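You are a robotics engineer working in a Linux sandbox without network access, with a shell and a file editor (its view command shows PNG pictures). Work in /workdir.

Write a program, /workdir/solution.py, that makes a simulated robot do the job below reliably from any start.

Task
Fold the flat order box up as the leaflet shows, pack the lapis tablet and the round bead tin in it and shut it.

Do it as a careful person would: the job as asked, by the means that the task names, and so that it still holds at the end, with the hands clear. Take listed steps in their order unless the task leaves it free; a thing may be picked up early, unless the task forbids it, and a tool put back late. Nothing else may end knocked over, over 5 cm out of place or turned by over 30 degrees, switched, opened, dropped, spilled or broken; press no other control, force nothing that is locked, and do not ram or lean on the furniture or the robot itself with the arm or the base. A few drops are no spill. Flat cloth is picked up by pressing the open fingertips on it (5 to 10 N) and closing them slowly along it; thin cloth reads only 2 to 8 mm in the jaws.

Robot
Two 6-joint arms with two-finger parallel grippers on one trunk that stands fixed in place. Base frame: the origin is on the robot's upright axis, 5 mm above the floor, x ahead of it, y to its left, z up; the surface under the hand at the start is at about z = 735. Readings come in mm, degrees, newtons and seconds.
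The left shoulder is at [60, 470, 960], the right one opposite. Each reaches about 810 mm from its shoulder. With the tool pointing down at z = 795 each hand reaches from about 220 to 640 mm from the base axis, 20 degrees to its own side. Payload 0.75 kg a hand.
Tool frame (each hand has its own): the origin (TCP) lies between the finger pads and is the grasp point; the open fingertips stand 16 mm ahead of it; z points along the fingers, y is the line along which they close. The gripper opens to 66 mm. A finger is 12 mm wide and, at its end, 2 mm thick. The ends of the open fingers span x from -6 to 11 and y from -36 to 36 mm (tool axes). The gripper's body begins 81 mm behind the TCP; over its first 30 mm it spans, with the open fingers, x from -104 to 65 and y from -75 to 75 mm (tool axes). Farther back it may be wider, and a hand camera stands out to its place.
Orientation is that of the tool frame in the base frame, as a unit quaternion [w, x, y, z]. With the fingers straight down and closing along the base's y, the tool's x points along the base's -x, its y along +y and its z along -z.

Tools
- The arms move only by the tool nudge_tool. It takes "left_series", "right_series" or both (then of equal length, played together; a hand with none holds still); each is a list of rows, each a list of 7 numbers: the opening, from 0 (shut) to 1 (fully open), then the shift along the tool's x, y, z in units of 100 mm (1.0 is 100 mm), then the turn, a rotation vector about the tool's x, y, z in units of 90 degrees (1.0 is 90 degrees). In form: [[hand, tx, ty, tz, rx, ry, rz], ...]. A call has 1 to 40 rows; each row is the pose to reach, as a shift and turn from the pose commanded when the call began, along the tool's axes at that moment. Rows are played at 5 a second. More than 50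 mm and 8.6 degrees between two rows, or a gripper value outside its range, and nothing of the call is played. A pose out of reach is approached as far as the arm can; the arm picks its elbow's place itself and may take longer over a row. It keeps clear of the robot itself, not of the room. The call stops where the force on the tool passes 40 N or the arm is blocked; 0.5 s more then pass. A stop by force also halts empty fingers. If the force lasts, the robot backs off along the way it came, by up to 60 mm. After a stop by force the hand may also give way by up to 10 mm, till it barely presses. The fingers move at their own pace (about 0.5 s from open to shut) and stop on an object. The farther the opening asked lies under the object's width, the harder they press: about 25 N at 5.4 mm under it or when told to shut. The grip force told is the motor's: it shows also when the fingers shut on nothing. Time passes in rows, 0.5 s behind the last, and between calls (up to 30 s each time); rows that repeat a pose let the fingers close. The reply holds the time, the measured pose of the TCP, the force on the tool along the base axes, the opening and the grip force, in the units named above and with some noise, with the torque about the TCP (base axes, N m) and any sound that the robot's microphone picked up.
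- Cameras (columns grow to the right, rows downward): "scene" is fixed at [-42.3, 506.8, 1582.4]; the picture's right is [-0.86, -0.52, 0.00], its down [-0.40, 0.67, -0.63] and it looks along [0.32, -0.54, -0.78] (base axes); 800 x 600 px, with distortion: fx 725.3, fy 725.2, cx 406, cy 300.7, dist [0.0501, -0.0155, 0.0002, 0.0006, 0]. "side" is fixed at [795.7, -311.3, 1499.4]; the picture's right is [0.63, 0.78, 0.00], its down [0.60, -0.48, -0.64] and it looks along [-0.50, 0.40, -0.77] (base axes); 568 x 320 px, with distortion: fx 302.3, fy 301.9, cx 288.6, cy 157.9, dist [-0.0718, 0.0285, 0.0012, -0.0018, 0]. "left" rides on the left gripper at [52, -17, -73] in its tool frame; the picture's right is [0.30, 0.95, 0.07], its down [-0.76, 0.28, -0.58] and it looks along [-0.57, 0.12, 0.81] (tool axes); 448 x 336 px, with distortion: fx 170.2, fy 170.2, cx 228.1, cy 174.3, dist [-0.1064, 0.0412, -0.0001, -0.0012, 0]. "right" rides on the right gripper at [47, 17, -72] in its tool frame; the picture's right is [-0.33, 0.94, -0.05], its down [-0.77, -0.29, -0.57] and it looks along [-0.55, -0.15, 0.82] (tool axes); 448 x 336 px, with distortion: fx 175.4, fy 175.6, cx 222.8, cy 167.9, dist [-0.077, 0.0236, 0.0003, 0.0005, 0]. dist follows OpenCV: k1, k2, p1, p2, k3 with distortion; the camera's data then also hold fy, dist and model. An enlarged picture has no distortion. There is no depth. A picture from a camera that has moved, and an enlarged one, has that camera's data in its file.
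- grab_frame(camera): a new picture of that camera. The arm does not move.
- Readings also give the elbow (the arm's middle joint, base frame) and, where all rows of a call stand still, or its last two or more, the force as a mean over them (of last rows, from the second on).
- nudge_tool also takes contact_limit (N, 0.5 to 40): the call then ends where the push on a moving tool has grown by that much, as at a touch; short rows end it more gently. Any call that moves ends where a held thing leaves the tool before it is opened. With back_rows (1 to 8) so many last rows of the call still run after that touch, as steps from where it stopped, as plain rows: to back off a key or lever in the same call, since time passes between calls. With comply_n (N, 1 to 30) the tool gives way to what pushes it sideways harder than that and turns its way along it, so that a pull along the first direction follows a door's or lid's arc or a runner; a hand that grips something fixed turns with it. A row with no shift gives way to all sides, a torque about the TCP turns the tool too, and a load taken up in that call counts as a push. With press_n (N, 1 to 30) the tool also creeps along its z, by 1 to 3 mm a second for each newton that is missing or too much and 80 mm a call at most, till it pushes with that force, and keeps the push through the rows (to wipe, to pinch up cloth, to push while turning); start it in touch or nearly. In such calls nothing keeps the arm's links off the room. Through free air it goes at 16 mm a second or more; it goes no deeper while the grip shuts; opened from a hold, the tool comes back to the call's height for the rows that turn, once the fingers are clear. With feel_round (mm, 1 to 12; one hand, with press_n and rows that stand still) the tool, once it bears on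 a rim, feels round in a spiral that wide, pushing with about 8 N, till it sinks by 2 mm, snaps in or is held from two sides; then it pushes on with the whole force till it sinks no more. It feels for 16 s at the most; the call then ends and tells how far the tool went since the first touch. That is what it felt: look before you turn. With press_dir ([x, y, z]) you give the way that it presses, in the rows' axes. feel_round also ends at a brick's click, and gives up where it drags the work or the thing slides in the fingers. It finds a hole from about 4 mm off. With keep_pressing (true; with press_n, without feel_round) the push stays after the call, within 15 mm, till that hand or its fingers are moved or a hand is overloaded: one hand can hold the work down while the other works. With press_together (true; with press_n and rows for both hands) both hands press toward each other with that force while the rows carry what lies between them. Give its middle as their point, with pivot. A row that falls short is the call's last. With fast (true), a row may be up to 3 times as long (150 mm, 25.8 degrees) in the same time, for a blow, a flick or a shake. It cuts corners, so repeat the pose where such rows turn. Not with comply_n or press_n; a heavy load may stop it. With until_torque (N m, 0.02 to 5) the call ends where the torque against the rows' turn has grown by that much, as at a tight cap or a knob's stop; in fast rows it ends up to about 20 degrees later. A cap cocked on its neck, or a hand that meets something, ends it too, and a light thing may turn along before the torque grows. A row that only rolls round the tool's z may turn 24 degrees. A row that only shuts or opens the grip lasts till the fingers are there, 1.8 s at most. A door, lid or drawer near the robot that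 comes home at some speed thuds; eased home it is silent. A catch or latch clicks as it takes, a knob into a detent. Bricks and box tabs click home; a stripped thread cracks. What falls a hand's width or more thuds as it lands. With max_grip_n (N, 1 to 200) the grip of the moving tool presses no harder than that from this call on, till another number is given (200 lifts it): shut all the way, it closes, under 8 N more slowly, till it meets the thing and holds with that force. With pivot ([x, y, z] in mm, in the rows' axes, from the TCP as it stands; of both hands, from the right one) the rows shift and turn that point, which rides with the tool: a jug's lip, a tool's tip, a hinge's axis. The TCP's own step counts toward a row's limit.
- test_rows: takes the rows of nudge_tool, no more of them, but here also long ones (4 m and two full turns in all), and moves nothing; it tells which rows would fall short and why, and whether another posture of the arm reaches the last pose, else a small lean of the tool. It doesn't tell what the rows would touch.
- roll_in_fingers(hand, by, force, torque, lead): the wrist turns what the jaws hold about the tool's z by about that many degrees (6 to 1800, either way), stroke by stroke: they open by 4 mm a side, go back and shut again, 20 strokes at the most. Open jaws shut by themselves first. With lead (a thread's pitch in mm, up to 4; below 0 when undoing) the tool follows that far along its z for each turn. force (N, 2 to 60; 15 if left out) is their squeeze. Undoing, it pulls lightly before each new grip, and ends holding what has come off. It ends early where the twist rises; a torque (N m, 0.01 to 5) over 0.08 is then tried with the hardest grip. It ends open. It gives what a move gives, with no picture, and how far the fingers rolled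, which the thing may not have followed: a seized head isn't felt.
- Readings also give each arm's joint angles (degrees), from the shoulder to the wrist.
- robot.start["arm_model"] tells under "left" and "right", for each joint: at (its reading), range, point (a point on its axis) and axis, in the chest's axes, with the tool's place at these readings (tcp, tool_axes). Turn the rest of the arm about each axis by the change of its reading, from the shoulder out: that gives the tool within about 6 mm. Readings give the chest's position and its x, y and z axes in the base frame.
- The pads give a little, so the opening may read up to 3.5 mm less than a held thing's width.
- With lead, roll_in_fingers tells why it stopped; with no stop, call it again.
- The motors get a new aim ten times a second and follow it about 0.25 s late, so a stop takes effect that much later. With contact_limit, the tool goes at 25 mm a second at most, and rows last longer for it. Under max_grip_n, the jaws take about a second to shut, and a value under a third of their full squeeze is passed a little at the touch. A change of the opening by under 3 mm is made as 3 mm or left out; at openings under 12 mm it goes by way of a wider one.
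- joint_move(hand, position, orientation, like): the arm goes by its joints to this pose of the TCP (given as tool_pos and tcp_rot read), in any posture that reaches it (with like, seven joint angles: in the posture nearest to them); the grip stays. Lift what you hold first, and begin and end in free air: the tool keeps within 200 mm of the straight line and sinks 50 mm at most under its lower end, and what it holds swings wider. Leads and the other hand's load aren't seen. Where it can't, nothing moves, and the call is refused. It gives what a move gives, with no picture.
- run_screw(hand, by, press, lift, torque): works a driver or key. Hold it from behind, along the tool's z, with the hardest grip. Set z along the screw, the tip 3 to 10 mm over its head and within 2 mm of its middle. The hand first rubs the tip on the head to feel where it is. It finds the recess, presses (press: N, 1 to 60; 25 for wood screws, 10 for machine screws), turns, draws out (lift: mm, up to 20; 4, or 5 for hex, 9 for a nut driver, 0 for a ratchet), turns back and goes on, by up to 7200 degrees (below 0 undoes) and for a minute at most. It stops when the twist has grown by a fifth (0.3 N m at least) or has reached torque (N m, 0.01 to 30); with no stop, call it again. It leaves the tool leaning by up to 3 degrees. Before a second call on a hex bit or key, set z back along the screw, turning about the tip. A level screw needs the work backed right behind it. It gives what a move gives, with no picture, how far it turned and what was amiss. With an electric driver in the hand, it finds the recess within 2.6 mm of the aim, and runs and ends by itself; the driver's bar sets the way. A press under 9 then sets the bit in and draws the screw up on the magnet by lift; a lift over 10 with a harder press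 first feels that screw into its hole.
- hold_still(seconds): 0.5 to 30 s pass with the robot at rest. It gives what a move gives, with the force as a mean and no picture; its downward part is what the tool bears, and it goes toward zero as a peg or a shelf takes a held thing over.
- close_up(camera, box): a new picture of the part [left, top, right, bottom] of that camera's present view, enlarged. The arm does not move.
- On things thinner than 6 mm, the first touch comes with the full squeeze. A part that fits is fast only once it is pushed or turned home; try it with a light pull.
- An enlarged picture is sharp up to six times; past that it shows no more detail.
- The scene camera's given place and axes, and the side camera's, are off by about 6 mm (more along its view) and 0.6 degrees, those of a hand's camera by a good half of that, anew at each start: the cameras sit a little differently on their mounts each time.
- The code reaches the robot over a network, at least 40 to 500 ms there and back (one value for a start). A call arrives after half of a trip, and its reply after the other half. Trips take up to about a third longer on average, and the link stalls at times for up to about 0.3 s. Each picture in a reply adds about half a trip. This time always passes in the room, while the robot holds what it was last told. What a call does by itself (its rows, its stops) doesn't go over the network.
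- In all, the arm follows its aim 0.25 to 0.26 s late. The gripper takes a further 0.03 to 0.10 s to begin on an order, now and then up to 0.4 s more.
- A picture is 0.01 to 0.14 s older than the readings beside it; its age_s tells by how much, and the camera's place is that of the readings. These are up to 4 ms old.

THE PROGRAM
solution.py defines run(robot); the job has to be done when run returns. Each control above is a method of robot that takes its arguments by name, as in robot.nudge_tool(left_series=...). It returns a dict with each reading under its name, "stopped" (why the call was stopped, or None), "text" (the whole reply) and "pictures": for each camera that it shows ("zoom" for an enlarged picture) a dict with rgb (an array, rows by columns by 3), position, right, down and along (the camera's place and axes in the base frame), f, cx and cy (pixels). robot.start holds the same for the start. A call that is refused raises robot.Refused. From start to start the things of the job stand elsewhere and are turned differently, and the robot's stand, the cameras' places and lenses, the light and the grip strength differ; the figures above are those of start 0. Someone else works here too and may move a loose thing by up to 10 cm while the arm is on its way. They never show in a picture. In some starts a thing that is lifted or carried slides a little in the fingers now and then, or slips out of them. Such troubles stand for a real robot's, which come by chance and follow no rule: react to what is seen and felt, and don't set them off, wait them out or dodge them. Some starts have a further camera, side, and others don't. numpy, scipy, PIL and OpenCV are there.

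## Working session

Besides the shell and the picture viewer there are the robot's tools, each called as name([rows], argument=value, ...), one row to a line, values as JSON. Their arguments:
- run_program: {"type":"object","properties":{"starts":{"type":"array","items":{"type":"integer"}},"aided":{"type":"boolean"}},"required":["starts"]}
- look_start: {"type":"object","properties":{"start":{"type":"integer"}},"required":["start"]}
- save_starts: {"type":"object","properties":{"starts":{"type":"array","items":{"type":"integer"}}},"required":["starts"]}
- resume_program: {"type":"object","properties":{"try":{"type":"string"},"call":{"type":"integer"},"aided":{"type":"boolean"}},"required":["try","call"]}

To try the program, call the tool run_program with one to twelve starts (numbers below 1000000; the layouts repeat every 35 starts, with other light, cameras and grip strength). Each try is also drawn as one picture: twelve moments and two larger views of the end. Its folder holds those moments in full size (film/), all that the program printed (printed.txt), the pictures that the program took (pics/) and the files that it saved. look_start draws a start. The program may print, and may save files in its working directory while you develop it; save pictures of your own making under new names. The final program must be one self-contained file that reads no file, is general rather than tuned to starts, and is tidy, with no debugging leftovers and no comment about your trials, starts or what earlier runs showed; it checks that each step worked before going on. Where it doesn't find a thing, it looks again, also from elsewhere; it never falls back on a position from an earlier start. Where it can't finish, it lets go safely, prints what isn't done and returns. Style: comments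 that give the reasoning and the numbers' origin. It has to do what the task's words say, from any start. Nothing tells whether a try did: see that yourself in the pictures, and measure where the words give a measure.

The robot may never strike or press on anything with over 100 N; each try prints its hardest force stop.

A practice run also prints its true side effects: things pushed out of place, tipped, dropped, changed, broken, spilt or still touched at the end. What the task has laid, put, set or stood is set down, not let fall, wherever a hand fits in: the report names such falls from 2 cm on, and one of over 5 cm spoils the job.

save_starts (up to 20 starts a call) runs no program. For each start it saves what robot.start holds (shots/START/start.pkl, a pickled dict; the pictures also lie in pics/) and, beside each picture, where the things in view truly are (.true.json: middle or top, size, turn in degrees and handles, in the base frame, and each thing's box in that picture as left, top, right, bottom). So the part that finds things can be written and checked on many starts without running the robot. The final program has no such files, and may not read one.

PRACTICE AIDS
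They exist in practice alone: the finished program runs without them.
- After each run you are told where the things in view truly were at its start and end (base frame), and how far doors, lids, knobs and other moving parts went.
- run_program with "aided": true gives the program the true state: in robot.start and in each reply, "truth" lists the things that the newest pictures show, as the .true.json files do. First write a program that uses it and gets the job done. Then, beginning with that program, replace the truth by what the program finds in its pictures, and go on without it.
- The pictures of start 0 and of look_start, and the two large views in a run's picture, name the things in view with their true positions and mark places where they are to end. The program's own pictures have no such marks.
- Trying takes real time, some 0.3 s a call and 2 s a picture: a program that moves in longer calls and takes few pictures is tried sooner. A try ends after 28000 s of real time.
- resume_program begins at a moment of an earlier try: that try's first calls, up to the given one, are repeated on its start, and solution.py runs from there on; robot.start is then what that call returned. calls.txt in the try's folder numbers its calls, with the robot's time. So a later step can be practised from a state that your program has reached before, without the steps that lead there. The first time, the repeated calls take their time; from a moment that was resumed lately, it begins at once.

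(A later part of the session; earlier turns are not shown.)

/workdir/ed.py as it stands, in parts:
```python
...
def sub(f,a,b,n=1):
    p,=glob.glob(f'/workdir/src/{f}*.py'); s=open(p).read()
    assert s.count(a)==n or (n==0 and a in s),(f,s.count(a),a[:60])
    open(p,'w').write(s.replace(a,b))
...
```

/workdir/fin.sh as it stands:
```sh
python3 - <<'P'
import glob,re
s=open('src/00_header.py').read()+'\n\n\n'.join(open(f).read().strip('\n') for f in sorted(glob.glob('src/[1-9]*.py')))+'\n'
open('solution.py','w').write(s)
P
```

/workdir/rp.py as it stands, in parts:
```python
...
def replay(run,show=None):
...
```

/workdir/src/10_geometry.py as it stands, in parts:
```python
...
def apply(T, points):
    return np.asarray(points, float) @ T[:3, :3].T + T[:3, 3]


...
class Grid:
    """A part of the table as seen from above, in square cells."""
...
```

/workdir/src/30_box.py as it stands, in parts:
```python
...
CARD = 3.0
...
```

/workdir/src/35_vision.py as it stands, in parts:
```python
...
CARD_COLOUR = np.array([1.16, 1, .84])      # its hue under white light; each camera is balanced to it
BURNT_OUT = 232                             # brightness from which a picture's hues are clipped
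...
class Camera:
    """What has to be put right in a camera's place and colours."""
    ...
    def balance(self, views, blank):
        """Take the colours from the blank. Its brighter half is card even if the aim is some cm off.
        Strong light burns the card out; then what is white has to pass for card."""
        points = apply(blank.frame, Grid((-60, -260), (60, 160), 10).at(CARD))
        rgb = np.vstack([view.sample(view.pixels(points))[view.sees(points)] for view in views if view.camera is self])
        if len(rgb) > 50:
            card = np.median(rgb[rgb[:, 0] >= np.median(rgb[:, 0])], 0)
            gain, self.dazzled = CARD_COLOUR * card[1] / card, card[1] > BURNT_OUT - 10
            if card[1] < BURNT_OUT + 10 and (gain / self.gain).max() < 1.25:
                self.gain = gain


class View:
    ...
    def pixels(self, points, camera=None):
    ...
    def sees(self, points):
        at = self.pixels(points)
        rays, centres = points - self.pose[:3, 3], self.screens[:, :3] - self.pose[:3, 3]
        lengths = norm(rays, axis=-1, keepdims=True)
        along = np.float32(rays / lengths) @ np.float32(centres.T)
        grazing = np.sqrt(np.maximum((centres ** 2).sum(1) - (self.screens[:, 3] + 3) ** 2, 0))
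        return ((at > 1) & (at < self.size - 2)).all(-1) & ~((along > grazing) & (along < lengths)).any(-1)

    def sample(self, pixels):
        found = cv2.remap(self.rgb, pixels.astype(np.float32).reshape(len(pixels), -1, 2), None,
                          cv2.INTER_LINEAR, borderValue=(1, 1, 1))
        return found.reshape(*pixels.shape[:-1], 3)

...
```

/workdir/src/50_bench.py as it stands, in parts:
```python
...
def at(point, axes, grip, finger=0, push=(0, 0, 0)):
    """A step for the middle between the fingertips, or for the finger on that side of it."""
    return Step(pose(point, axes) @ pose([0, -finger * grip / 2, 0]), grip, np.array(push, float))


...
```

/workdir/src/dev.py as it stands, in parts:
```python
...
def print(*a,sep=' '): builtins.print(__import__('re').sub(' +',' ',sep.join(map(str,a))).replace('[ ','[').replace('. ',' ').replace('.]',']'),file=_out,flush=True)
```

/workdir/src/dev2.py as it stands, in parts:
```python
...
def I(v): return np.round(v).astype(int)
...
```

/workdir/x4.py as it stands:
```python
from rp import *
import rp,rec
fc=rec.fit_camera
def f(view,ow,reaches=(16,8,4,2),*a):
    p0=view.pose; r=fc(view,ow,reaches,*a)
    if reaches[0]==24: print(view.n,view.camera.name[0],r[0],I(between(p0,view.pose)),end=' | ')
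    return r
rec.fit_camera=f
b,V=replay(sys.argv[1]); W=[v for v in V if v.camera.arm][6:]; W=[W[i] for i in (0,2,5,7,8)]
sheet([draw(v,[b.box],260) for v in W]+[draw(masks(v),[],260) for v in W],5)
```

```bash
cd /workdir && cat src/50_bench.py
```

```text
# ---------------------------------------------------------------- the bench

# Work is told in the box's frame. A way to do a hand's part of it is a dict of named strokes, each
# a list of steps; the hand comes down from above to the one named hover. A scene gives the ways that
# each of the hands working at one time has to choose from.
Choice = namedtuple("Choice", "margin ways bodies")
CARRY_HEIGHT = WALL + 18


def at(point, axes, grip, finger=0, push=(0, 0, 0)):
    """A step for the middle between the fingertips, or for the finger on that side of it."""
    return Step(pose(point, axes) @ pose([0, -finger * grip / 2, 0]), grip, np.array(push, float))


def above(step, by):
    return Step(raised(step.pose, by), step.grip)


def placed(frame, step):
    return Step(frame @ step.pose, step.grip, frame[:3, :3] @ step.push)


def pins(arm, spots, brace=0):
    """Ways to pin the card to the table with the shut fingers, side by side: one fingertip alone
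    would pierce it. The soft joints pass on 0.6 of a push, so this gives about 20 N."""
    return [dict(hover=[at([x, y, 32], axes, 0)], press=[at([x, y, 4], axes, 0), at([x, y, 4], axes, 0, 0, (brace, 0, -33))])
            for x, y in spots for roll, turn, lean in product((0, 180), (0, 15, -15, 30), (36, 45, 26))
            for axes in [slanted(arm, lean, 0, turn * arm.side) @ rz(roll)]]


def side_pinch(arm, box, k, y, lean):
    a = box.angles[SIDES[k] + " side"]
    return at([k * (SIDE_X + 24 * cos(a)), y, CARD / 2 + 24 * sin(a)], slanted(arm, lean), 30)


class Bench:
    """The robot at its table, with what it knows of the things on it."""

    def __init__(self, robot):
        self.room = Room()
        self.arms = Mover(robot, self.room)
        self.left, self.right = self.arms.both
        self.eyes = Eyes(robot, self.room, self.arms.both)
        self.calibration = Calibration([self.eyes.cameras[arm.name] for arm in self.arms.both])
        self.box = Box(pose([400, 0, self.room.table]))
        self.items = {}

    def know(self, box):
        self.box, self.arms.card = box, box.card()

    # ------------------------------------------------------------ moving about the box

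    def choose(self, box, scene, least=-6):
        """The ways with the most room for this scene, the first among equals; None if none has
        more than `least`. A raised lid or inner wall is no obstacle: it is what the hands work on."""
        card, rated = box.folded({"back wall": 0, "lid": 0, "wall top": 90, "inner wall": 90}).card(), []
        for arm, ways in scene.items():
            rated.append([])
            for way in ways:
                margin, bodies = AMPLE, []
                for step in sum(way.values(), [above(step, 80 - step.pose[2, 3]) for step in way.get("hover", [])]):
                    spare, body = self.room.margin(arm, placed(box.frame, step), card)
                    margin = min(margin, spare)
                    bodies.append(body)
                    if margin <= least:
                        break
                else:
                    rated[-1].append((margin, way, np.vstack(bodies)))
            if not rated[-1]:
                return None
        best = None
        for pair in product(*[sorted(options, key=lambda option: -option[0]) for options in rated]):
            margins, ways, bodies = zip(*pair)
            if min(margins) > least:
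                margin = min(*margins, hands_margin(*bodies) if len(pair) > 1 else AMPLE)
                if margin > least:
                    least, best = margin, Choice(margin, ways, bodies)
        return best

    def ways(self, scene):
        choice = self.choose(self.box, scene)
        if not choice:
            raise Trouble("the hands have no room")
        return choice.ways

    def headroom(self):
        return max(self.arms.card[:, 2].max(initial=0) - self.room.table, 20) + 22

    def together(self, strokes, speed=60, rest=0):
        paths = {arm: [placed(self.box.frame, step) for step in stroke] for arm, stroke in strokes.items()}
        if not self.arms.move(paths, speed, False, rest):
            raise Trouble("a hand was stopped")

    def go(self, arm, stroke, speed=60, rest=0):
        self.together({arm: stroke}, speed, rest)

    def grip(self, arm, opening):
        """Open or shut the jaws. A push is taken off first, or the hand would jump."""
        self.arms.move({arm: [arm.goal] * (4 * arm.push.any()) + [Step(arm.goal, opening)]}, free=False, rest=3)

    def approach(self, arm, step):
        """Bring a hand above a step, see that the box is still where it was, and come down."""
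        self.arms.cross(arm, placed(self.box.frame, step), self.headroom())
        aimed = self.box.frame @ step.pose
        self.look(arm)
        if norm(between(aimed, self.box.frame @ step.pose)[:3]) > 15:
            raise Trouble("the box has moved")
        if not self.arms.move({arm: placed(self.box.frame, step)}, 140):
            raise Trouble(f"the {arm.name} hand met something")
        self.arms.settle(arm)

    def pin(self, arm, way):
        self.approach(arm, *way["hover"])
        self.go(arm, way["press"], 45)

    def park(self, *arms):
        for arm in arms:
            self.arms.cross(arm, at([320, arm.side * 340, self.room.table + 160], slanted(arm, 15), OPEN), self.headroom())
            if not arm.in_step:
                self.arms.swing(arm, raised(arm.goal, 10))

    # ------------------------------------------------------------ looking

    def look(self, *arms, shapes=()):
        """Follow the box in new pictures, with a choice of shapes if that is in doubt. If it is
        not near where it was, search the table."""
        views = self.eyes.close_ups(padded(np.vstack([self.box.folded(shape).edges() for shape in [{}, *shapes]]), 30), arms)
        box = recognise(views, self.box, shapes)
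        if misfit(views, box) > .02:
            views, turns = [self.eyes.whole(name) for name in self.eyes.cameras], heading(box.frame[:, 0]) + np.arange(-50, 51, 5)
            found = sorted((find_box(view, self.box, turns) for view in views), key=lambda found: -found[0])
            boxes = [recognise(views, guess, shapes) for _, guess in found[:3]] + [box]
            box = boxes[likeness(views, boxes, TABLE).argmax()]
            if misfit(views, box) > .06:
                raise Trouble("the box is not to be seen")
        self.know(box)

    def measure(self, shapes, *arms):
        """See, enlarged, which of these shapes the box has; gives its angles."""
        views = self.eyes.close_ups(padded(self.box.moving(shapes), 20), arms)
        self.know(fit_shape(views, self.box, shapes))
        return [self.box.angles[name] for name in shapes[0]]

    def overlook(self):
        """Bring the left hand's camera steeply over the box, higher than its lid can stand."""
        self.arms.cross(self.left, at(self.box.frame[:3, 3] + [-60, 120, 225], slanted(self.left, -5), OPEN), self.headroom())

    def expect(self, angles):
        self.know(self.box.folded(angles))

    def lookouts(self, arm):
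        """Steps from which a hand's camera has the table in view, in postures that differ much."""
        return [at([x, arm.side * y, self.room.table + z], slanted(arm, lean, tilt, arm.side * turn), OPEN)
                for x, y, z, lean, tilt, turn in ((380, 330, 242, 10, 0, 0), (330, 200, 262, 0, 15, 60), (330, 350, 162, 30, -15, 20))]

    def survey(self):
        """Find the blank, the arms' errors, the table and the leaflet."""
        for arm in self.arms.both:
            self.arms.lift(arm, 200)
            self.arms.swing(arm, raised(arm.goal, 10))
        for _ in range(3):
            views = []
            for arm in sorted(self.arms.both, key=lambda arm: arm.side * arm.tip[1, 3]):
                for step in self.lookouts(arm):
                    self.arms.cross(arm, step, 100)
                    views.append(self.eyes.whole(arm.name))
                any(map(self.calibration.sight_fingers, views[-3:]))
            fixed = [self.eyes.whole(name) for name in self.eyes.fixed]
            self.calibration.lies.append(self.find_blank(views + fixed).frame)
            for camera in self.calibration.cameras:
                camera.balance(views, Box(self.calibration.lies[-1]))
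            for view in views:
                self.calibration.sight_blank(view)
            self.chart(views + fixed)
            if self.calibrate():
                return self.chart(views + fixed)
        raise Trouble("the flat box is not to be found")

    def find_blank(self, views):
        """Of the likeliest places in all views, the one where most of its outline fits."""
        def fitting(found):
            _, blank, view = found
            count, _ = fit_camera(view, lambda reach: box_outline(view, blank, reach))
            view.pose = view.camera.true_pose(view)
            return count

        found = [(*find_box(view, self.box, range(first, first + 180, 5)), view) for view in views for first in (-90, 90)]
        return max(sorted(found, key=lambda found: -found[0])[:6], key=fitting)[1]

    def adopt_calibration(self):
        self.know(Box(self.calibration.lies[-1]))
        self.room.table = self.box.frame[2, 3]
        for view in self.eyes.close_ups(padded(self.box.edges(), 40), ()):
            view.camera.balance([view], self.box)
            count, _ = fit_camera(view, lambda reach: box_outline(view, self.box, reach), (40, 20, 8, 4, 2), (8, 1))
            if count > 70:
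                view.camera.mount = view.pose @ inv(view.told) @ view.camera.told

    def chart(self, views):
        self.adopt_calibration()
        for view in views:
            view.pose = view.camera.true_pose(view)
        self.room.chart(views, self.box)
        for name in ITEMS:
            self.spot(name, views)

    def calibrate(self):
        """Sight the blank from near by, in postures like those of the work."""
        x, y, z = self.box.frame[:3, 3]
        for arm in self.arms.both:
            near = np.array([np.clip(x, 340, 420), arm.side * max(arm.side * y, -40), z])
            for ahead, out, up, lean, tilt in ((-80, 110, 60, 10, 0), (-60, 100, 100, 25, 30), (0, 30, 80, 40, 0),
                                               (90, 110, 60, 25, 0), (60, 100, 90, 20, -35)):
                step = max((at(near + [ahead + shift, arm.side * out, up], slanted(arm, lean, tilt), OPEN)
                            for shift in (0, -40, 40, -80)), key=lambda step: self.arms.margin(arm, [step]))
                if self.arms.margin(arm, [step]) > 10:
                    self.arms.cross(arm, step, 50)
                    self.calibration.sight_blank(self.eyes.whole(arm.name))
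            self.park(arm)
        return self.calibration.agrees()

    def from_items(self, points, but):
        """How far these points are from any item but this one."""
        return np.min([np.full(points.shape[:-1], 999)] + [
            beyond(item.size, (points[..., :2] - item.frame[:2, 3]) @ item.frame[:2, :2])
            for item in self.items.values() if item and item.name != but], 0)

    def spot(self, name, views, area=Grid((150, -450), (750, 550), 2.5), needed=.85):
        """Look for an item on the table, away from the other one."""
        to_edge, to_leaflet = (lookup(chart, TABLE.index(area.xy)) for chart in (self.room.to_edge, self.room.to_leaflet))
        allowed = (to_edge > -5) & (to_leaflet > 10) & (self.from_items(area.xy, name) > 15)
        self.items[name] = find_item(views, name, area, self.box, to_edge < 12, np.where(allowed, needed, 2))
        return self.items[name]

    def spot_near(self, name, place, arm=None):
        """Look closely. Just where the item is expected, half the evidence will do."""
        area = Grid(place - 80, place + 80, 1.5)
        return self.spot(name, self.eyes.close_ups(padded(place, 90), [arm or self.left]), area,
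                         np.where(norm(area.xy - place[:2], axis=-1) < 12, .45, .9))

    def seek(self, name):
        """Look for an item all over the table, from one place after the other."""
        views = []
        for step in self.lookouts(self.left):
            self.arms.cross(self.left, step, self.headroom())
            views += [self.eyes.whole(camera) for camera in self.eyes.cameras]
            if self.spot(name, views):
                return self.items[name]
        raise Trouble(f"the {name} is not to be found")

    # ------------------------------------------------------------ carrying

    def grasp(self, item, places):
        """The left hand's best way to take an item across its width and set it down at one of these
        places: the room to spare, the item's frame, the hand's pose in that frame, and the place."""
        def spare(frame):
            tips = apply(frame, [OPEN / 2 * Y, -OPEN / 2 * Y])
            return min(self.arms.margin(self.left, [Step(raised(frame @ hand, up), OPEN) for up in (0, 70)]),
                       self.from_items(tips, item.name).min(), cdist(tips[:, :2], walls).min(initial=99) - 6)

        ways, walls = [], self.arms.card[self.arms.card[:, 2] > self.room.table + 8, :2]
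        for lean in (0, 12, -12, 25, -25):      # more would catch on the box's walls
            hand = pose(Z * (3 + 5 * sin(abs(lean))), ry(lean) @ aim(-Z, Y))
            frame, place = max(alike(item), key=spare), max(places, key=spare)
            ways.append((min(spare(frame), spare(place)), frame, hand, place))
        return max(ways, key=lambda way: way[0])

    def carry(self, name, places, boxed=False):
        """Take an item to one of these places, and see that it lies there. Places that are `boxed`
        are told in the box's frame, and go with it if it is moved meanwhile."""
        def ground():
            return self.box.frame if boxed else pose()

        for _ in range(8):
            item = self.items[name] or self.seek(name)
            spare, planned, hand, place = self.grasp(item, [ground() @ place for place in places])
            place = inv(ground()) @ place
            if spare < 2:
                self.draw_near(item, (ground() @ place)[:3, 3])
                continue
            self.arms.cross(self.left, Step(planned @ hand, OPEN), CARRY_HEIGHT)
            item = self.spot_near(name, planned[:3, 3])
            if not item:
                continue
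            frame = min(alike(item), key=lambda frame: norm(between(planned, frame)))
            if norm(between(planned, frame)) > 12:
                continue
            self.items[name] = None
            if self.deliver(frame @ hand, lambda: ground() @ place @ hand, item.size[1]):
                item = self.spot_near(name, (ground() @ place)[:3, 3])
                if item and norm((item.frame - ground() @ place)[:2, 3]) < 15:
                    return
        raise Trouble(f"the {name} keeps getting away")

    def deliver(self, origin, target, width):
        """Grip at one pose and let go at the one that `target` gives; says whether the hand kept
        hold on the way. If there is no way, or something lies in its place, the item is put back."""
        def holds():
            return arm.width > width - 9

        def lower(T):
            arms.move({arm: [raised(T, arm.goal[2, 3] - T[2, 3]), raised(T, 20)]}, 140)
            arms.move({arm: Step(T, push=-3 * Z)}, 35, False, 1)
            return arm.tip[2, 3] < T[2, 3] + 12     # the items are 16 mm high or more

        arm, arms = self.left, self.arms
        arms.move({arm: Step(raised(origin, 24), OPEN)}, 140)
        arms.settle(arm)
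        arms.move({arm: origin}, 40, False)
        self.grip(arm, width - 14)
        arms.lift(arm, 15)
        try:
            if holds():
                arms.cross(arm, Step(target(), arm.grip), CARRY_HEIGHT)
                self.look(arm)
                arms.cross(arm, Step(target(), arm.grip), CARRY_HEIGHT)
            if holds() and not lower(target()):
                raise Trouble("its place is taken")
        except Trouble:
            arms.lift(arm, CARRY_HEIGHT)
            lower(origin)
        held = holds()
        if held:
            self.grip(arm, min(OPEN, arm.width + 14))
        arms.lift(arm, 80)
        return held

    def drag(self, arm, step, shift):
        """Press on something at this step and take it along: the pads hold better than the mat."""
        self.arms.move({arm: [step] * 6 + [placed(pose(shift), step)]}, 40, False, press_n=5,
                       press_dir=(-step.pose[2, :3]).tolist())
        arm.in_step = False
        self.park(arm)

    def draw_near(self, item, target):
        """Drag an item that the hand cannot take: to its target if that is near, else toward the left
        shoulder, as straight as the box, the other item and the table's edge allow."""
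        def merit(way):
            arm, step, shift = way
            end = place + shift
            around = min(cdist([end[:2]], self.box.edges()[:, :2]).min(), self.from_items(end, item.name), self.room.footing(end))
            return min(around / 4, self.arms.margin(arm, [step, above(step, 40), placed(pose(shift), step)]))

        self.park(*self.arms.both)
        place, ways = item.frame[:3, 3], []
        shifts = [90 * rz(heading(self.left.shoulder - place) + turn) @ X for turn in (0, -25, 25, -50, 50)]
        if norm(target - place) < 50:
            shifts = [(target - place) * [1, 1, 0]]
        for shift, lean, arm, roll in product(shifts, (15, 25, 35, 45), self.arms.both, (1, -1)):
            across = np.cross(Z, arm.shoulder - place)
            ways.append((arm, at(place + (item.size[2] + 3) * Z, about(across, lean) @ aim(-Z, roll * across), 18), shift))
        arm, step, shift = max(ways, key=merit)
        self.arms.cross(arm, step, self.headroom())
        item = self.spot_near(item.name, place, arm)
        if item and norm(item.frame[:3, 3] - place) < 8:
            self.drag(arm, step, shift)
            self.spot_near(item.name, place + shift * .7)
        else:
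            self.park(arm)

    def slide(self, frame):
        """Wipe the flat blank part of the way to a new place, under two fingertips."""
        wanted = (frame - self.box.frame)[:3, 3]
        wanted *= min(1, 115 / norm(wanted))
        shift = 1.1 * wanted + 9 * unit(wanted)     # the pads slip by a tenth, and the soft arm trails
        # Pressed on the line through its middle, it does not turn. A hand that pushes away from
        # its shoulder wedges itself against the table, so pulling counts for more.
        spots = [np.clip([0, -50, 4] + ahead * unit(shift) @ self.box.frame[:3, :3], (-25, -200, 4), (25, 150, 4))
                 for ahead in (0, 50, 110, 200)]
        ways = [(arm, placed(self.box.frame, at(spot, slanted(arm, lean), 60)))
                for spot in spots for lean in (15, 30) for arm in self.arms.both]
        arm, step = max(ways, key=lambda way: self.arms.margin(way[0], [way[1], placed(pose(shift), way[1])])
                        - 10 * max(0, unit(shift) @ unit(self.box.frame[:3, 3] - way[0].shoulder)))
        self.approach(arm, above(placed(inv(self.box.frame), step), 5))
        self.know(self.box.put(pose(wanted) @ self.box.frame))
        self.drag(arm, step, shift)
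        self.look(arm)

    def shift(self, frame):
        """Carry the box by a raised side, to a new place or as far that way as a hand reaches."""
        pinches = [(arm, side_pinch(arm, self.box, k, y, lean)) for y in (0, -30, 30) for lean in (15, 30, 5)
                   for k in SIDES if self.box.angles[SIDES[k] + " side"] > 55 for arm in self.arms.both]
        for part in (1, .7, .4):
            goal = self.box.frame @ small(between(self.box.frame, frame) * part)
            ends = [(T, self.box.put(T).card()) for T in (self.box.frame, goal)]
            margins = [min(self.room.margin(arm, placed(T, above(pinch, up)), card)[0] for T, card in ends for up in (0, 50))
                       for arm, pinch in pinches]
            if max(margins) > 4:
                break
        arm, pinch = pinches[np.argmax(margins)]
        self.approach(arm, pinch)
        self.grip(arm, 0)
        self.know(self.box.put(goal))
        self.go(arm, [pinch._replace(grip=0)], 80)
        self.grip(arm, pinch.grip)
        self.park(arm)
        self.look(arm)
```

```bash
cd /workdir && export OMP_NUM_THREADS=1 OPENBLAS_NUM_THREADS=1 && cat > x5.py <<'P'
from rp import *
import rp,rec
bal=rec.Camera.balance
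def f(self,views,blank):
    g=self.gain
    points = apply(blank.frame, Grid((-60, -260), (60, 160), 10).at(CARD))
    rgb = np.vstack([view.sample(view.pixels(points))[view.sees(points)] for view in views if view.camera is self])
    bal(self,views,blank)
    if len(rgb)>50:
        card = np.median(rgb[rgb[:, 0] >= np.median(rgb[:, 0])], 0)
        print(self.name,len(rgb),I(card),(CARD_COLOUR*card[1]/card).round(2),g.round(2),'->',self.gain.round(2),self.dazzled)
    else: print(self.name,len(rgb))
rec.Camera.balance=f
for r in sys.argv[1:]: b,V=replay(r)
P
python3 x5.py 083_start25
```

```text
left 952 [263 239 208] [1.1 1.  1. ] [1. 1. 1.] -> [1.1 1.  1. ] True
right 1536 [262 234 178] [1.  1.  1.1] [1.  1.  1.1] -> [1.  1.  1.1] True
scene 358 [227 206 183] [1.1 1.  0.9] [1.  1.  0.9] -> [1.1 1.  0.9] False
side 410 [231 203 176] [1. 1. 1.] [1.  1.  1.1] -> [1. 1. 1.] False
083_start25 0f0f000211113 scene 419 [225 204 181] [1.1 1.  0.9] [1.1 1.  0.9] -> [1.1 1.  0.9] False
side 464 [229 201 174] [1. 1. 1.] [1. 1. 1.] -> [1. 1. 1.] False
[-1  1  0] 0.5 [-4  4] [-2  2] [([1.05, 0.95], 0), ([1.03, 1.1], 1), ([1.05, 0.97], 1), ([1.02, 0.97], 0)]
```

```bash
cd /workdir && export OMP_NUM_THREADS=1 OPENBLAS_NUM_THREADS=1 && head -20 rec.py && cat ed.py && cat > x6.py <<'P'
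from rp import *
import rp,rec
fc=rec.fit_camera; C={}
def f(view,ow,reaches=(16,8,4,2),*a):
    r=fc(view,ow,reaches,*a)
    if reaches[0]==24: C.setdefault(view.camera.name[0],[]).append(int(r[0]))
    return r
rec.fit_camera=f
for r in sys.argv[1:]:
    C.clear()
    try: replay(r)
    except Exception as e: print(r,'EXC',repr(e))
    print('   ',C)
P
ls -d runs/07[3-7]* runs/083* | tr '\n' ' '; python3 x6.py 083_start25
```

```text
# offline access to the look records of a run
import glob,pickle,sys,os
os.chdir('/workdir')
exec(''.join(open(f).read() for f in sorted(glob.glob('src/[1-9]*.py')))+open('src/dev.py').read().split('import builtins')[0]+open('src/dev2.py').read())
Camera.dazzled=False
def records(run,kinds=None,lo=0,hi=9999):
    d=sorted(glob.glob('runs/'+run+'*'))[-1] if not os.path.isdir('runs/'+run) else 'runs/'+run
    R,total=pickle.load(open(d+'/rec.pkl','rb')); pics=sorted(glob.glob(d+'/pics/*.png'),key=lambda p:int(os.path.basename(p).split('_')[0]))[-total:]
    f=glob.glob(d+'/*.b64'); room=loads(base64.b64decode(open(f[0]).read()))[0].room if f else Room()
    for b in R:
        kind,args,views,prior,truth,T,seen,C=loads(b)
        if (kinds and kind not in kinds) or not views or not lo<=views[-1].n<=hi: continue
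        for v in views: v.room=room; v.file=pics[v.k-1]; v.raw=cv2.imread(v.file); v.rgb=cv2.GaussianBlur(v.raw[...,::-1].astype(np.float32),(0,0),.7)+8; assert (v.size==v.raw.shape[1::-1]).all()
        yield kind,args,views,prior,truth,T,C
def draw(v,boxes,w=480):
    k=w/v.size[0]; im=cv2.resize(v.raw,None,fx=k,fy=k,interpolation=cv2.INTER_AREA if k<1 else cv2.INTER_CUBIC)
    for b,c in zip(boxes,((0,0,255),(0,255,0),(255,0,0))):
        for f in b.faces()[1::2]: cv2.polylines(im,[np.int32((v.pixels(np.vstack([np.linspace(p,q,6) for p,q in zip(f,np.roll(f,-1,0))]))+.5)*k*16-8)],True,c,1,cv2.LINE_AA,4)
    cv2.putText(im,str(v.n),(3,15),0,.5,(0,255,255),1); return im
def sheet(ims,cols):
import glob
def sub(f,a,b,n=1):
    p,=glob.glob(f'/workdir/src/{f}*.py'); s=open(p).read()
    assert s.count(a)==n or (n==0 and a in s),(f,s.count(a),a[:60])
    open(p,'w').write(s.replace(a,b))
def cut(f,a,b,new):
    p,=glob.glob(f'/workdir/src/{f}*.py'); s=open(p).read(); i=s.index(a); j=s.index(b,i) if b else len(s); open(p,'w').write(s[:i]+new+s[j:])
runs/076_start108 runs/076_start110 runs/076_start116 runs/076_start122 runs/076_start146 runs/076_start71 runs/076_start83 runs/076_start84 runs/077_start140 runs/077_start145 runs/077_start148 runs/077_start151 runs/083_start21 runs/083_start22 runs/083_start25 runs/083_start28 083_start25 0f0f000211113 [-1  1  0] 0.5 [-4  4] [-2  2] [([1.05, 0.95], 0), ([1.03, 1.1], 1), ([1.05, 0.97], 1), ([1.02, 0.97], 0)]
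    {'l': [75, 108, 5, 39, 56, 61, 40, 28], 'r': [159, 202, 180, 129, 113, 111, 96]}
```

```bash
cd /workdir && export OMP_NUM_THREADS=1 OPENBLAS_NUM_THREADS=1 && R="076_start108 076_start110 076_start116 076_start122 076_start146 076_start71 076_start83 076_start84"; S="083_start21 083_start22 083_start25 083_start28"; (python3 x6.py $R > tmp/a0.txt 2>&1 &) ; python3 x6.py $S > tmp/b0.txt 2>&1; sleep 60; cat tmp/a0.txt tmp/b0.txt
```

```text
083_start21 0f0f22012212311213 [ 0  0 -1] -0.2 [-2 -2] [1 2] [([1.24, 0.96], 0), ([1.04, 1.02], 0), ([0.99, 0.96], 0), ([1.15, 0.97], 0)]
    {'l': [108, 139, 31, 92, 99, 83, 114, 84], 'r': [153, 213, 178, 115, 89, 73, 82]}
083_start22 0f0f1111122131311011 [-2  0  3] 0.4 [-2  4] [-4  2] [([1.03, 0.98], 1), ([1.04, 0.91], 1), ([1.03, 1.09], 1), ([1.06, 0.95], 0)]
    {'r': [216, 213, 176, 121, 96, 81, 89, 115], 'l': [192, 197, 144, 205, 153, 136, 149, 163]}
083_start25 0f0f000211113 [-1  1  0] 0.5 [-4  4] [-2  2] [([1.05, 0.95], 0), ([1.03, 1.1], 1), ([1.05, 0.97], 1), ([1.02, 0.97], 0)]
    {'l': [75, 108, 5, 39, 56, 61, 40, 28], 'r': [159, 202, 180, 129, 113, 111, 96]}
083_start28 0f0f10010001111 [ 3 -9  2] -0.7 [  6 -14] [  8 -10] [([1.12, 0.87], 0), ([1.05, 0.95], 0), ([1.03, 0.91], 0), ([1.11, 0.87], 0)]
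    {'r': [111, 134, 92, 116, 99, 104, 99], 'l': [160, 37, 33, 107, 105, 122, 50, 68]}
```

```bash
cd /workdir && export OMP_NUM_THREADS=1 OPENBLAS_NUM_THREADS=1 && sleep 20; cat tmp/a0.txt; cp -r src old/src_run87; python3 - <<'P'
from ed import *
sub('35',"""            gain, self.dazzled = CARD_COLOUR * card[1] / card, card[1] > BURNT_OUT - 10
""","""            gain, self.dazzled = CARD_COLOUR * card[1] / card, card[1] > BURNT_OUT - 10
            gain = np.where(card > 258, np.minimum(gain, self.gain), gain)      # a clipped red reads too low
""")
P
python3 x6.py 083_start22 083_start25
```

```text
076_start108 0f0f2110631111 [-1 -9 -3] -1.5 [ 6 -6] [ 6 -6] [([0.99, 0.97], 0), ([1.27, 0.98], 0), ([1.13, 1.0], 0), ([0.97, 0.97], 0)]
    {'l': [190, 51, 61, 71, 69, 98, 58, 57], 'r': [178, 182, 194, 129, 88, 115, 102]}
076_start110 0f0f301101101111010 [ 4 -4  1] 0.2 [ 7 -4] [ 5 -4] [([1.06, 1.02], 0), ([1.02, 0.99], 0), ([0.91, 0.97], 0), ([1.07, 1.03], 0)]
    {'l': [254, 101, 30, 175, 183, 138, 84, 113], 'r': [175, 194, 157, 138, 132, 107, 119, 145]}
076_start116 0f0f003121112111002 [-1 -3  1] -0.0 [ 0 -2] [ 0 -1] [([1.05, 0.96], 0), ([1.13, 0.94], 0), ([1.09, 0.95], 1), ([1.02, 0.96], 0)]
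    {'l': [281, 107, 119, 156, 148, 200, 124, 135], 'r': [198, 276, 202, 147, 113, 123, 115]}
076_start122 0f0f11111113221114 [-3 -5  1] -0.2 [-4 -4] [-4 -4] [([1.07, 0.97], 0), ([1.03, 0.94], 0), ([0.99, 1.05], 0), ([1.0, 1.0], 0)]
    {'l': [122, 76, 38, 133, 142, 132, 118, 124], 'r': [204, 223, 156, 120, 119, 91, 96]}
076_start146 0f0f1121112110200 [-2 -5  0] 0.2 [-2 -4] [ 0 -5] [([0.98, 1.1], 0), ([1.0, 1.06], 1), ([0.98, 0.99], 1), ([0.99, 1.07], 0)]
    {'l': [198, 151, 94, 110, 70, 113, 43, 95], 'r': [177, 230, 187, 150, 104, 141, 120]}
076_start71 0f0f3101199511124 [ 8 -3  2] 0.1 [10 -3] [6 0] [([1.16, 0.96], 0), ([1.14, 0.97], 0), ([1.05, 1.02], 1), ([1.09, 0.97], 0)]
    {'l': [159, 87, 46, 72, 82, 103, 39, 31], 'r': [182, 172, 187, 110, 93, 97, 105, 89]}
076_start83 0f0f111221011111022 [ 0  3 -1] -0.3 [-1  2] [0 3] [([1.03, 1.04], 0), ([0.94, 0.96], 0), ([0.94, 0.99], 0), ([1.03, 1.05], 1)]
    {'r': [206, 167, 127, 118, 95, 122, 80, 113], 'l': [193, 170, 69, 165, 118, 93, 98, 162]}
076_start84 0f0f01231010111112 [-1 -3  3] -0.3 [ 1 -1] [ 0 -1] [([1.06, 1.01], 1), ([1.05, 1.04], 1), ([1.08, 1.09], 1), ([1.01, 0.98], 1)]
    {'r': [222, 199, 180, 141, 114, 100, 127], 'l': [112, 146, 59, 140, 87, 78, 93, 71]}
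083_start22 0f0f1121122151311010 [-2  0  2] 0.3 [-2  1] [-1  2] [([0.99, 0.98], 1), ([0.96, 0.91], 1), ([1.03, 1.09], 1), ([1.06, 0.95], 0)]
    {'r': [219, 213, 192, 137, 97, 88, 105, 130], 'l': [190, 196, 144, 205, 152, 133, 149, 160]}
083_start25 0f0f222021111120012 [ 0 -3  2] 0.2 [-2  2] [-2 -2] [([1.05, 0.95], 0), ([0.98, 1.1], 1), ([0.96, 0.97], 1), ([1.02, 0.97], 0)]
    {'l': [202, 87, 99, 164, 181, 147, 125, 100], 'r': [174, 209, 181, 132, 117, 109, 105]}
```

```bash
cd /workdir && export OMP_NUM_THREADS=1 OPENBLAS_NUM_THREADS=1 && (python3 x6.py 076_start71 076_start84 076_start146 076_start116 > tmp/a1.txt 2>&1 &) ; python3 x5.py 076_start108;  python3 x4.py 076_start108; sleep 45; cat tmp/a1.txt
```

```text
left 1123 [215 210 177] [1.1 1.  1. ] [1.1 1.  1.1] -> [1.1 1.  1. ] False
right 1370 [183 201 171] [1.3 1.  1. ] [1.2 1.  1. ] -> [1.3 1.  1. ] False
scene 549 [202 171 149] [1. 1. 1.] [1.  1.  0.9] -> [1. 1. 1.] False
side 559 [209 175 152] [1. 1. 1.] [1.  1.  0.9] -> [1. 1. 1.] False
076_start108 0f0f2110631111 scene 548 [198 169 146] [1. 1. 1.] [1. 1. 1.] -> [1. 1. 1.] False
side 559 [215 180 157] [1. 1. 1.] [1. 1. 1.] -> [1. 1. 1.] False
[-1 -9 -3] -1.5 [ 6 -6] [ 6 -6] [([0.99, 0.97], 0), ([1.27, 0.98], 0), ([1.13, 1.0], 0), ([0.97, 0.97], 0)]
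4 l 190 [-2 -8 16 -4  0  0] | 6 l 51 [ 0 -1  4  0  0  0] | 8 l 61 [  9   5 -11   1  -1   0] | 10 r 178 [-12   2 -13   2   2  -3] | 12 r 182 [1 1 3 0 0 0] | 14 r 194 [-1  1 -2  0  0  0] | 20 l 71 [-18  12 -14   2   2  -1] | 22 l 69 [-7  1  8  0  1  0] | 24 l 98 [ 1  0  5  0 -1  0] | 26 l 58 [ 4  5  3  0 -1  0] | 28 l 57 [ 3  3  2 -1 -1  0] | 31 r 129 [-1  0 -3  0  0  0] | 33 r 88 [ 0 -5  3 -2  0  0] | 35 r 115 [ 0  1 -1  0  0  0] | 37 r 102 [ 0 -2  0 -1  0  0] | 076_start108 0f0f2110631111 [-1 -9 -3] -1.5 [ 6 -6] [ 6 -6] [([0.99, 0.97], 0), ([1.27, 0.98], 0), ([1.13, 1.0], 0), ([0.97, 0.97], 0)]
076_start71 0f0f3101199511124 [ 8 -3  2] 0.1 [10 -3] [6 0] [([1.16, 0.96], 0), ([1.14, 0.97], 0), ([1.05, 1.02], 1), ([1.09, 0.97], 0)]
    {'l': [159, 87, 46, 72, 82, 103, 39, 31], 'r': [182, 172, 187, 110, 93, 97, 105, 89]}
076_start84 0f0f01231010111112 [-1 -3  3] -0.3 [ 1 -1] [ 0 -1] [([1.06, 1.01], 1), ([1.05, 1.04], 1), ([1.08, 1.09], 1), ([1.01, 0.98], 1)]
    {'r': [222, 199, 180, 141, 114, 100, 127], 'l': [112, 146, 59, 140, 87, 78, 93, 71]}
076_start146 0f0f1121112110200 [-2 -5  0] 0.2 [-2 -4] [ 0 -5] [([0.98, 1.1], 0), ([1.0, 1.06], 1), ([0.98, 0.99], 1), ([0.99, 1.07], 0)]
    {'l': [198, 151, 94, 110, 70, 113, 43, 95], 'r': [177, 230, 187, 150, 104, 141, 120]}
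076_start116 0f0f003121112111002 [-1 -3  1] -0.0 [ 0 -2] [ 0 -1] [([1.05, 0.96], 0), ([1.13, 0.94], 0), ([1.09, 0.95], 1), ([1.02, 0.96], 0)]
    {'l': [281, 107, 119, 156, 148, 200, 124, 135], 'r': [198, 276, 202, 147, 113, 123, 115]}
```

View /workdir/tmp/m.jpg

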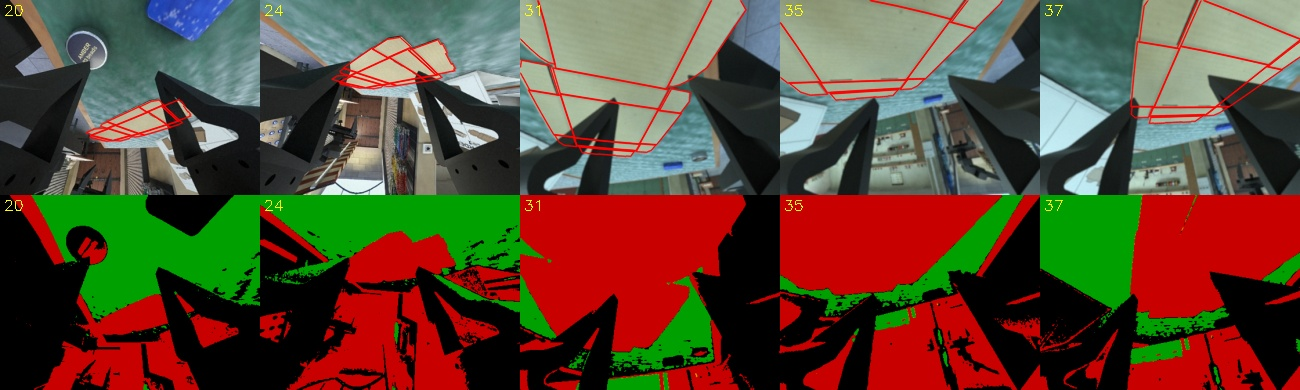

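```bash
cd /workdir && export OMP_NUM_THREADS=1 OPENBLAS_NUM_THREADS=1; bash fin.sh && (timeout 500 python3 dry.py 21 > tmp/d21.txt 2>&1 &) ; timeout 500 python3 dry.py 7 2>&1 | tail -8; sleep 20; tail -8 tmp/d21.txt
```

```text
The box is folded, packed and shut.
pictures 240
back wall: not in place yet
The box is folded, packed and shut.
pictures 283
```

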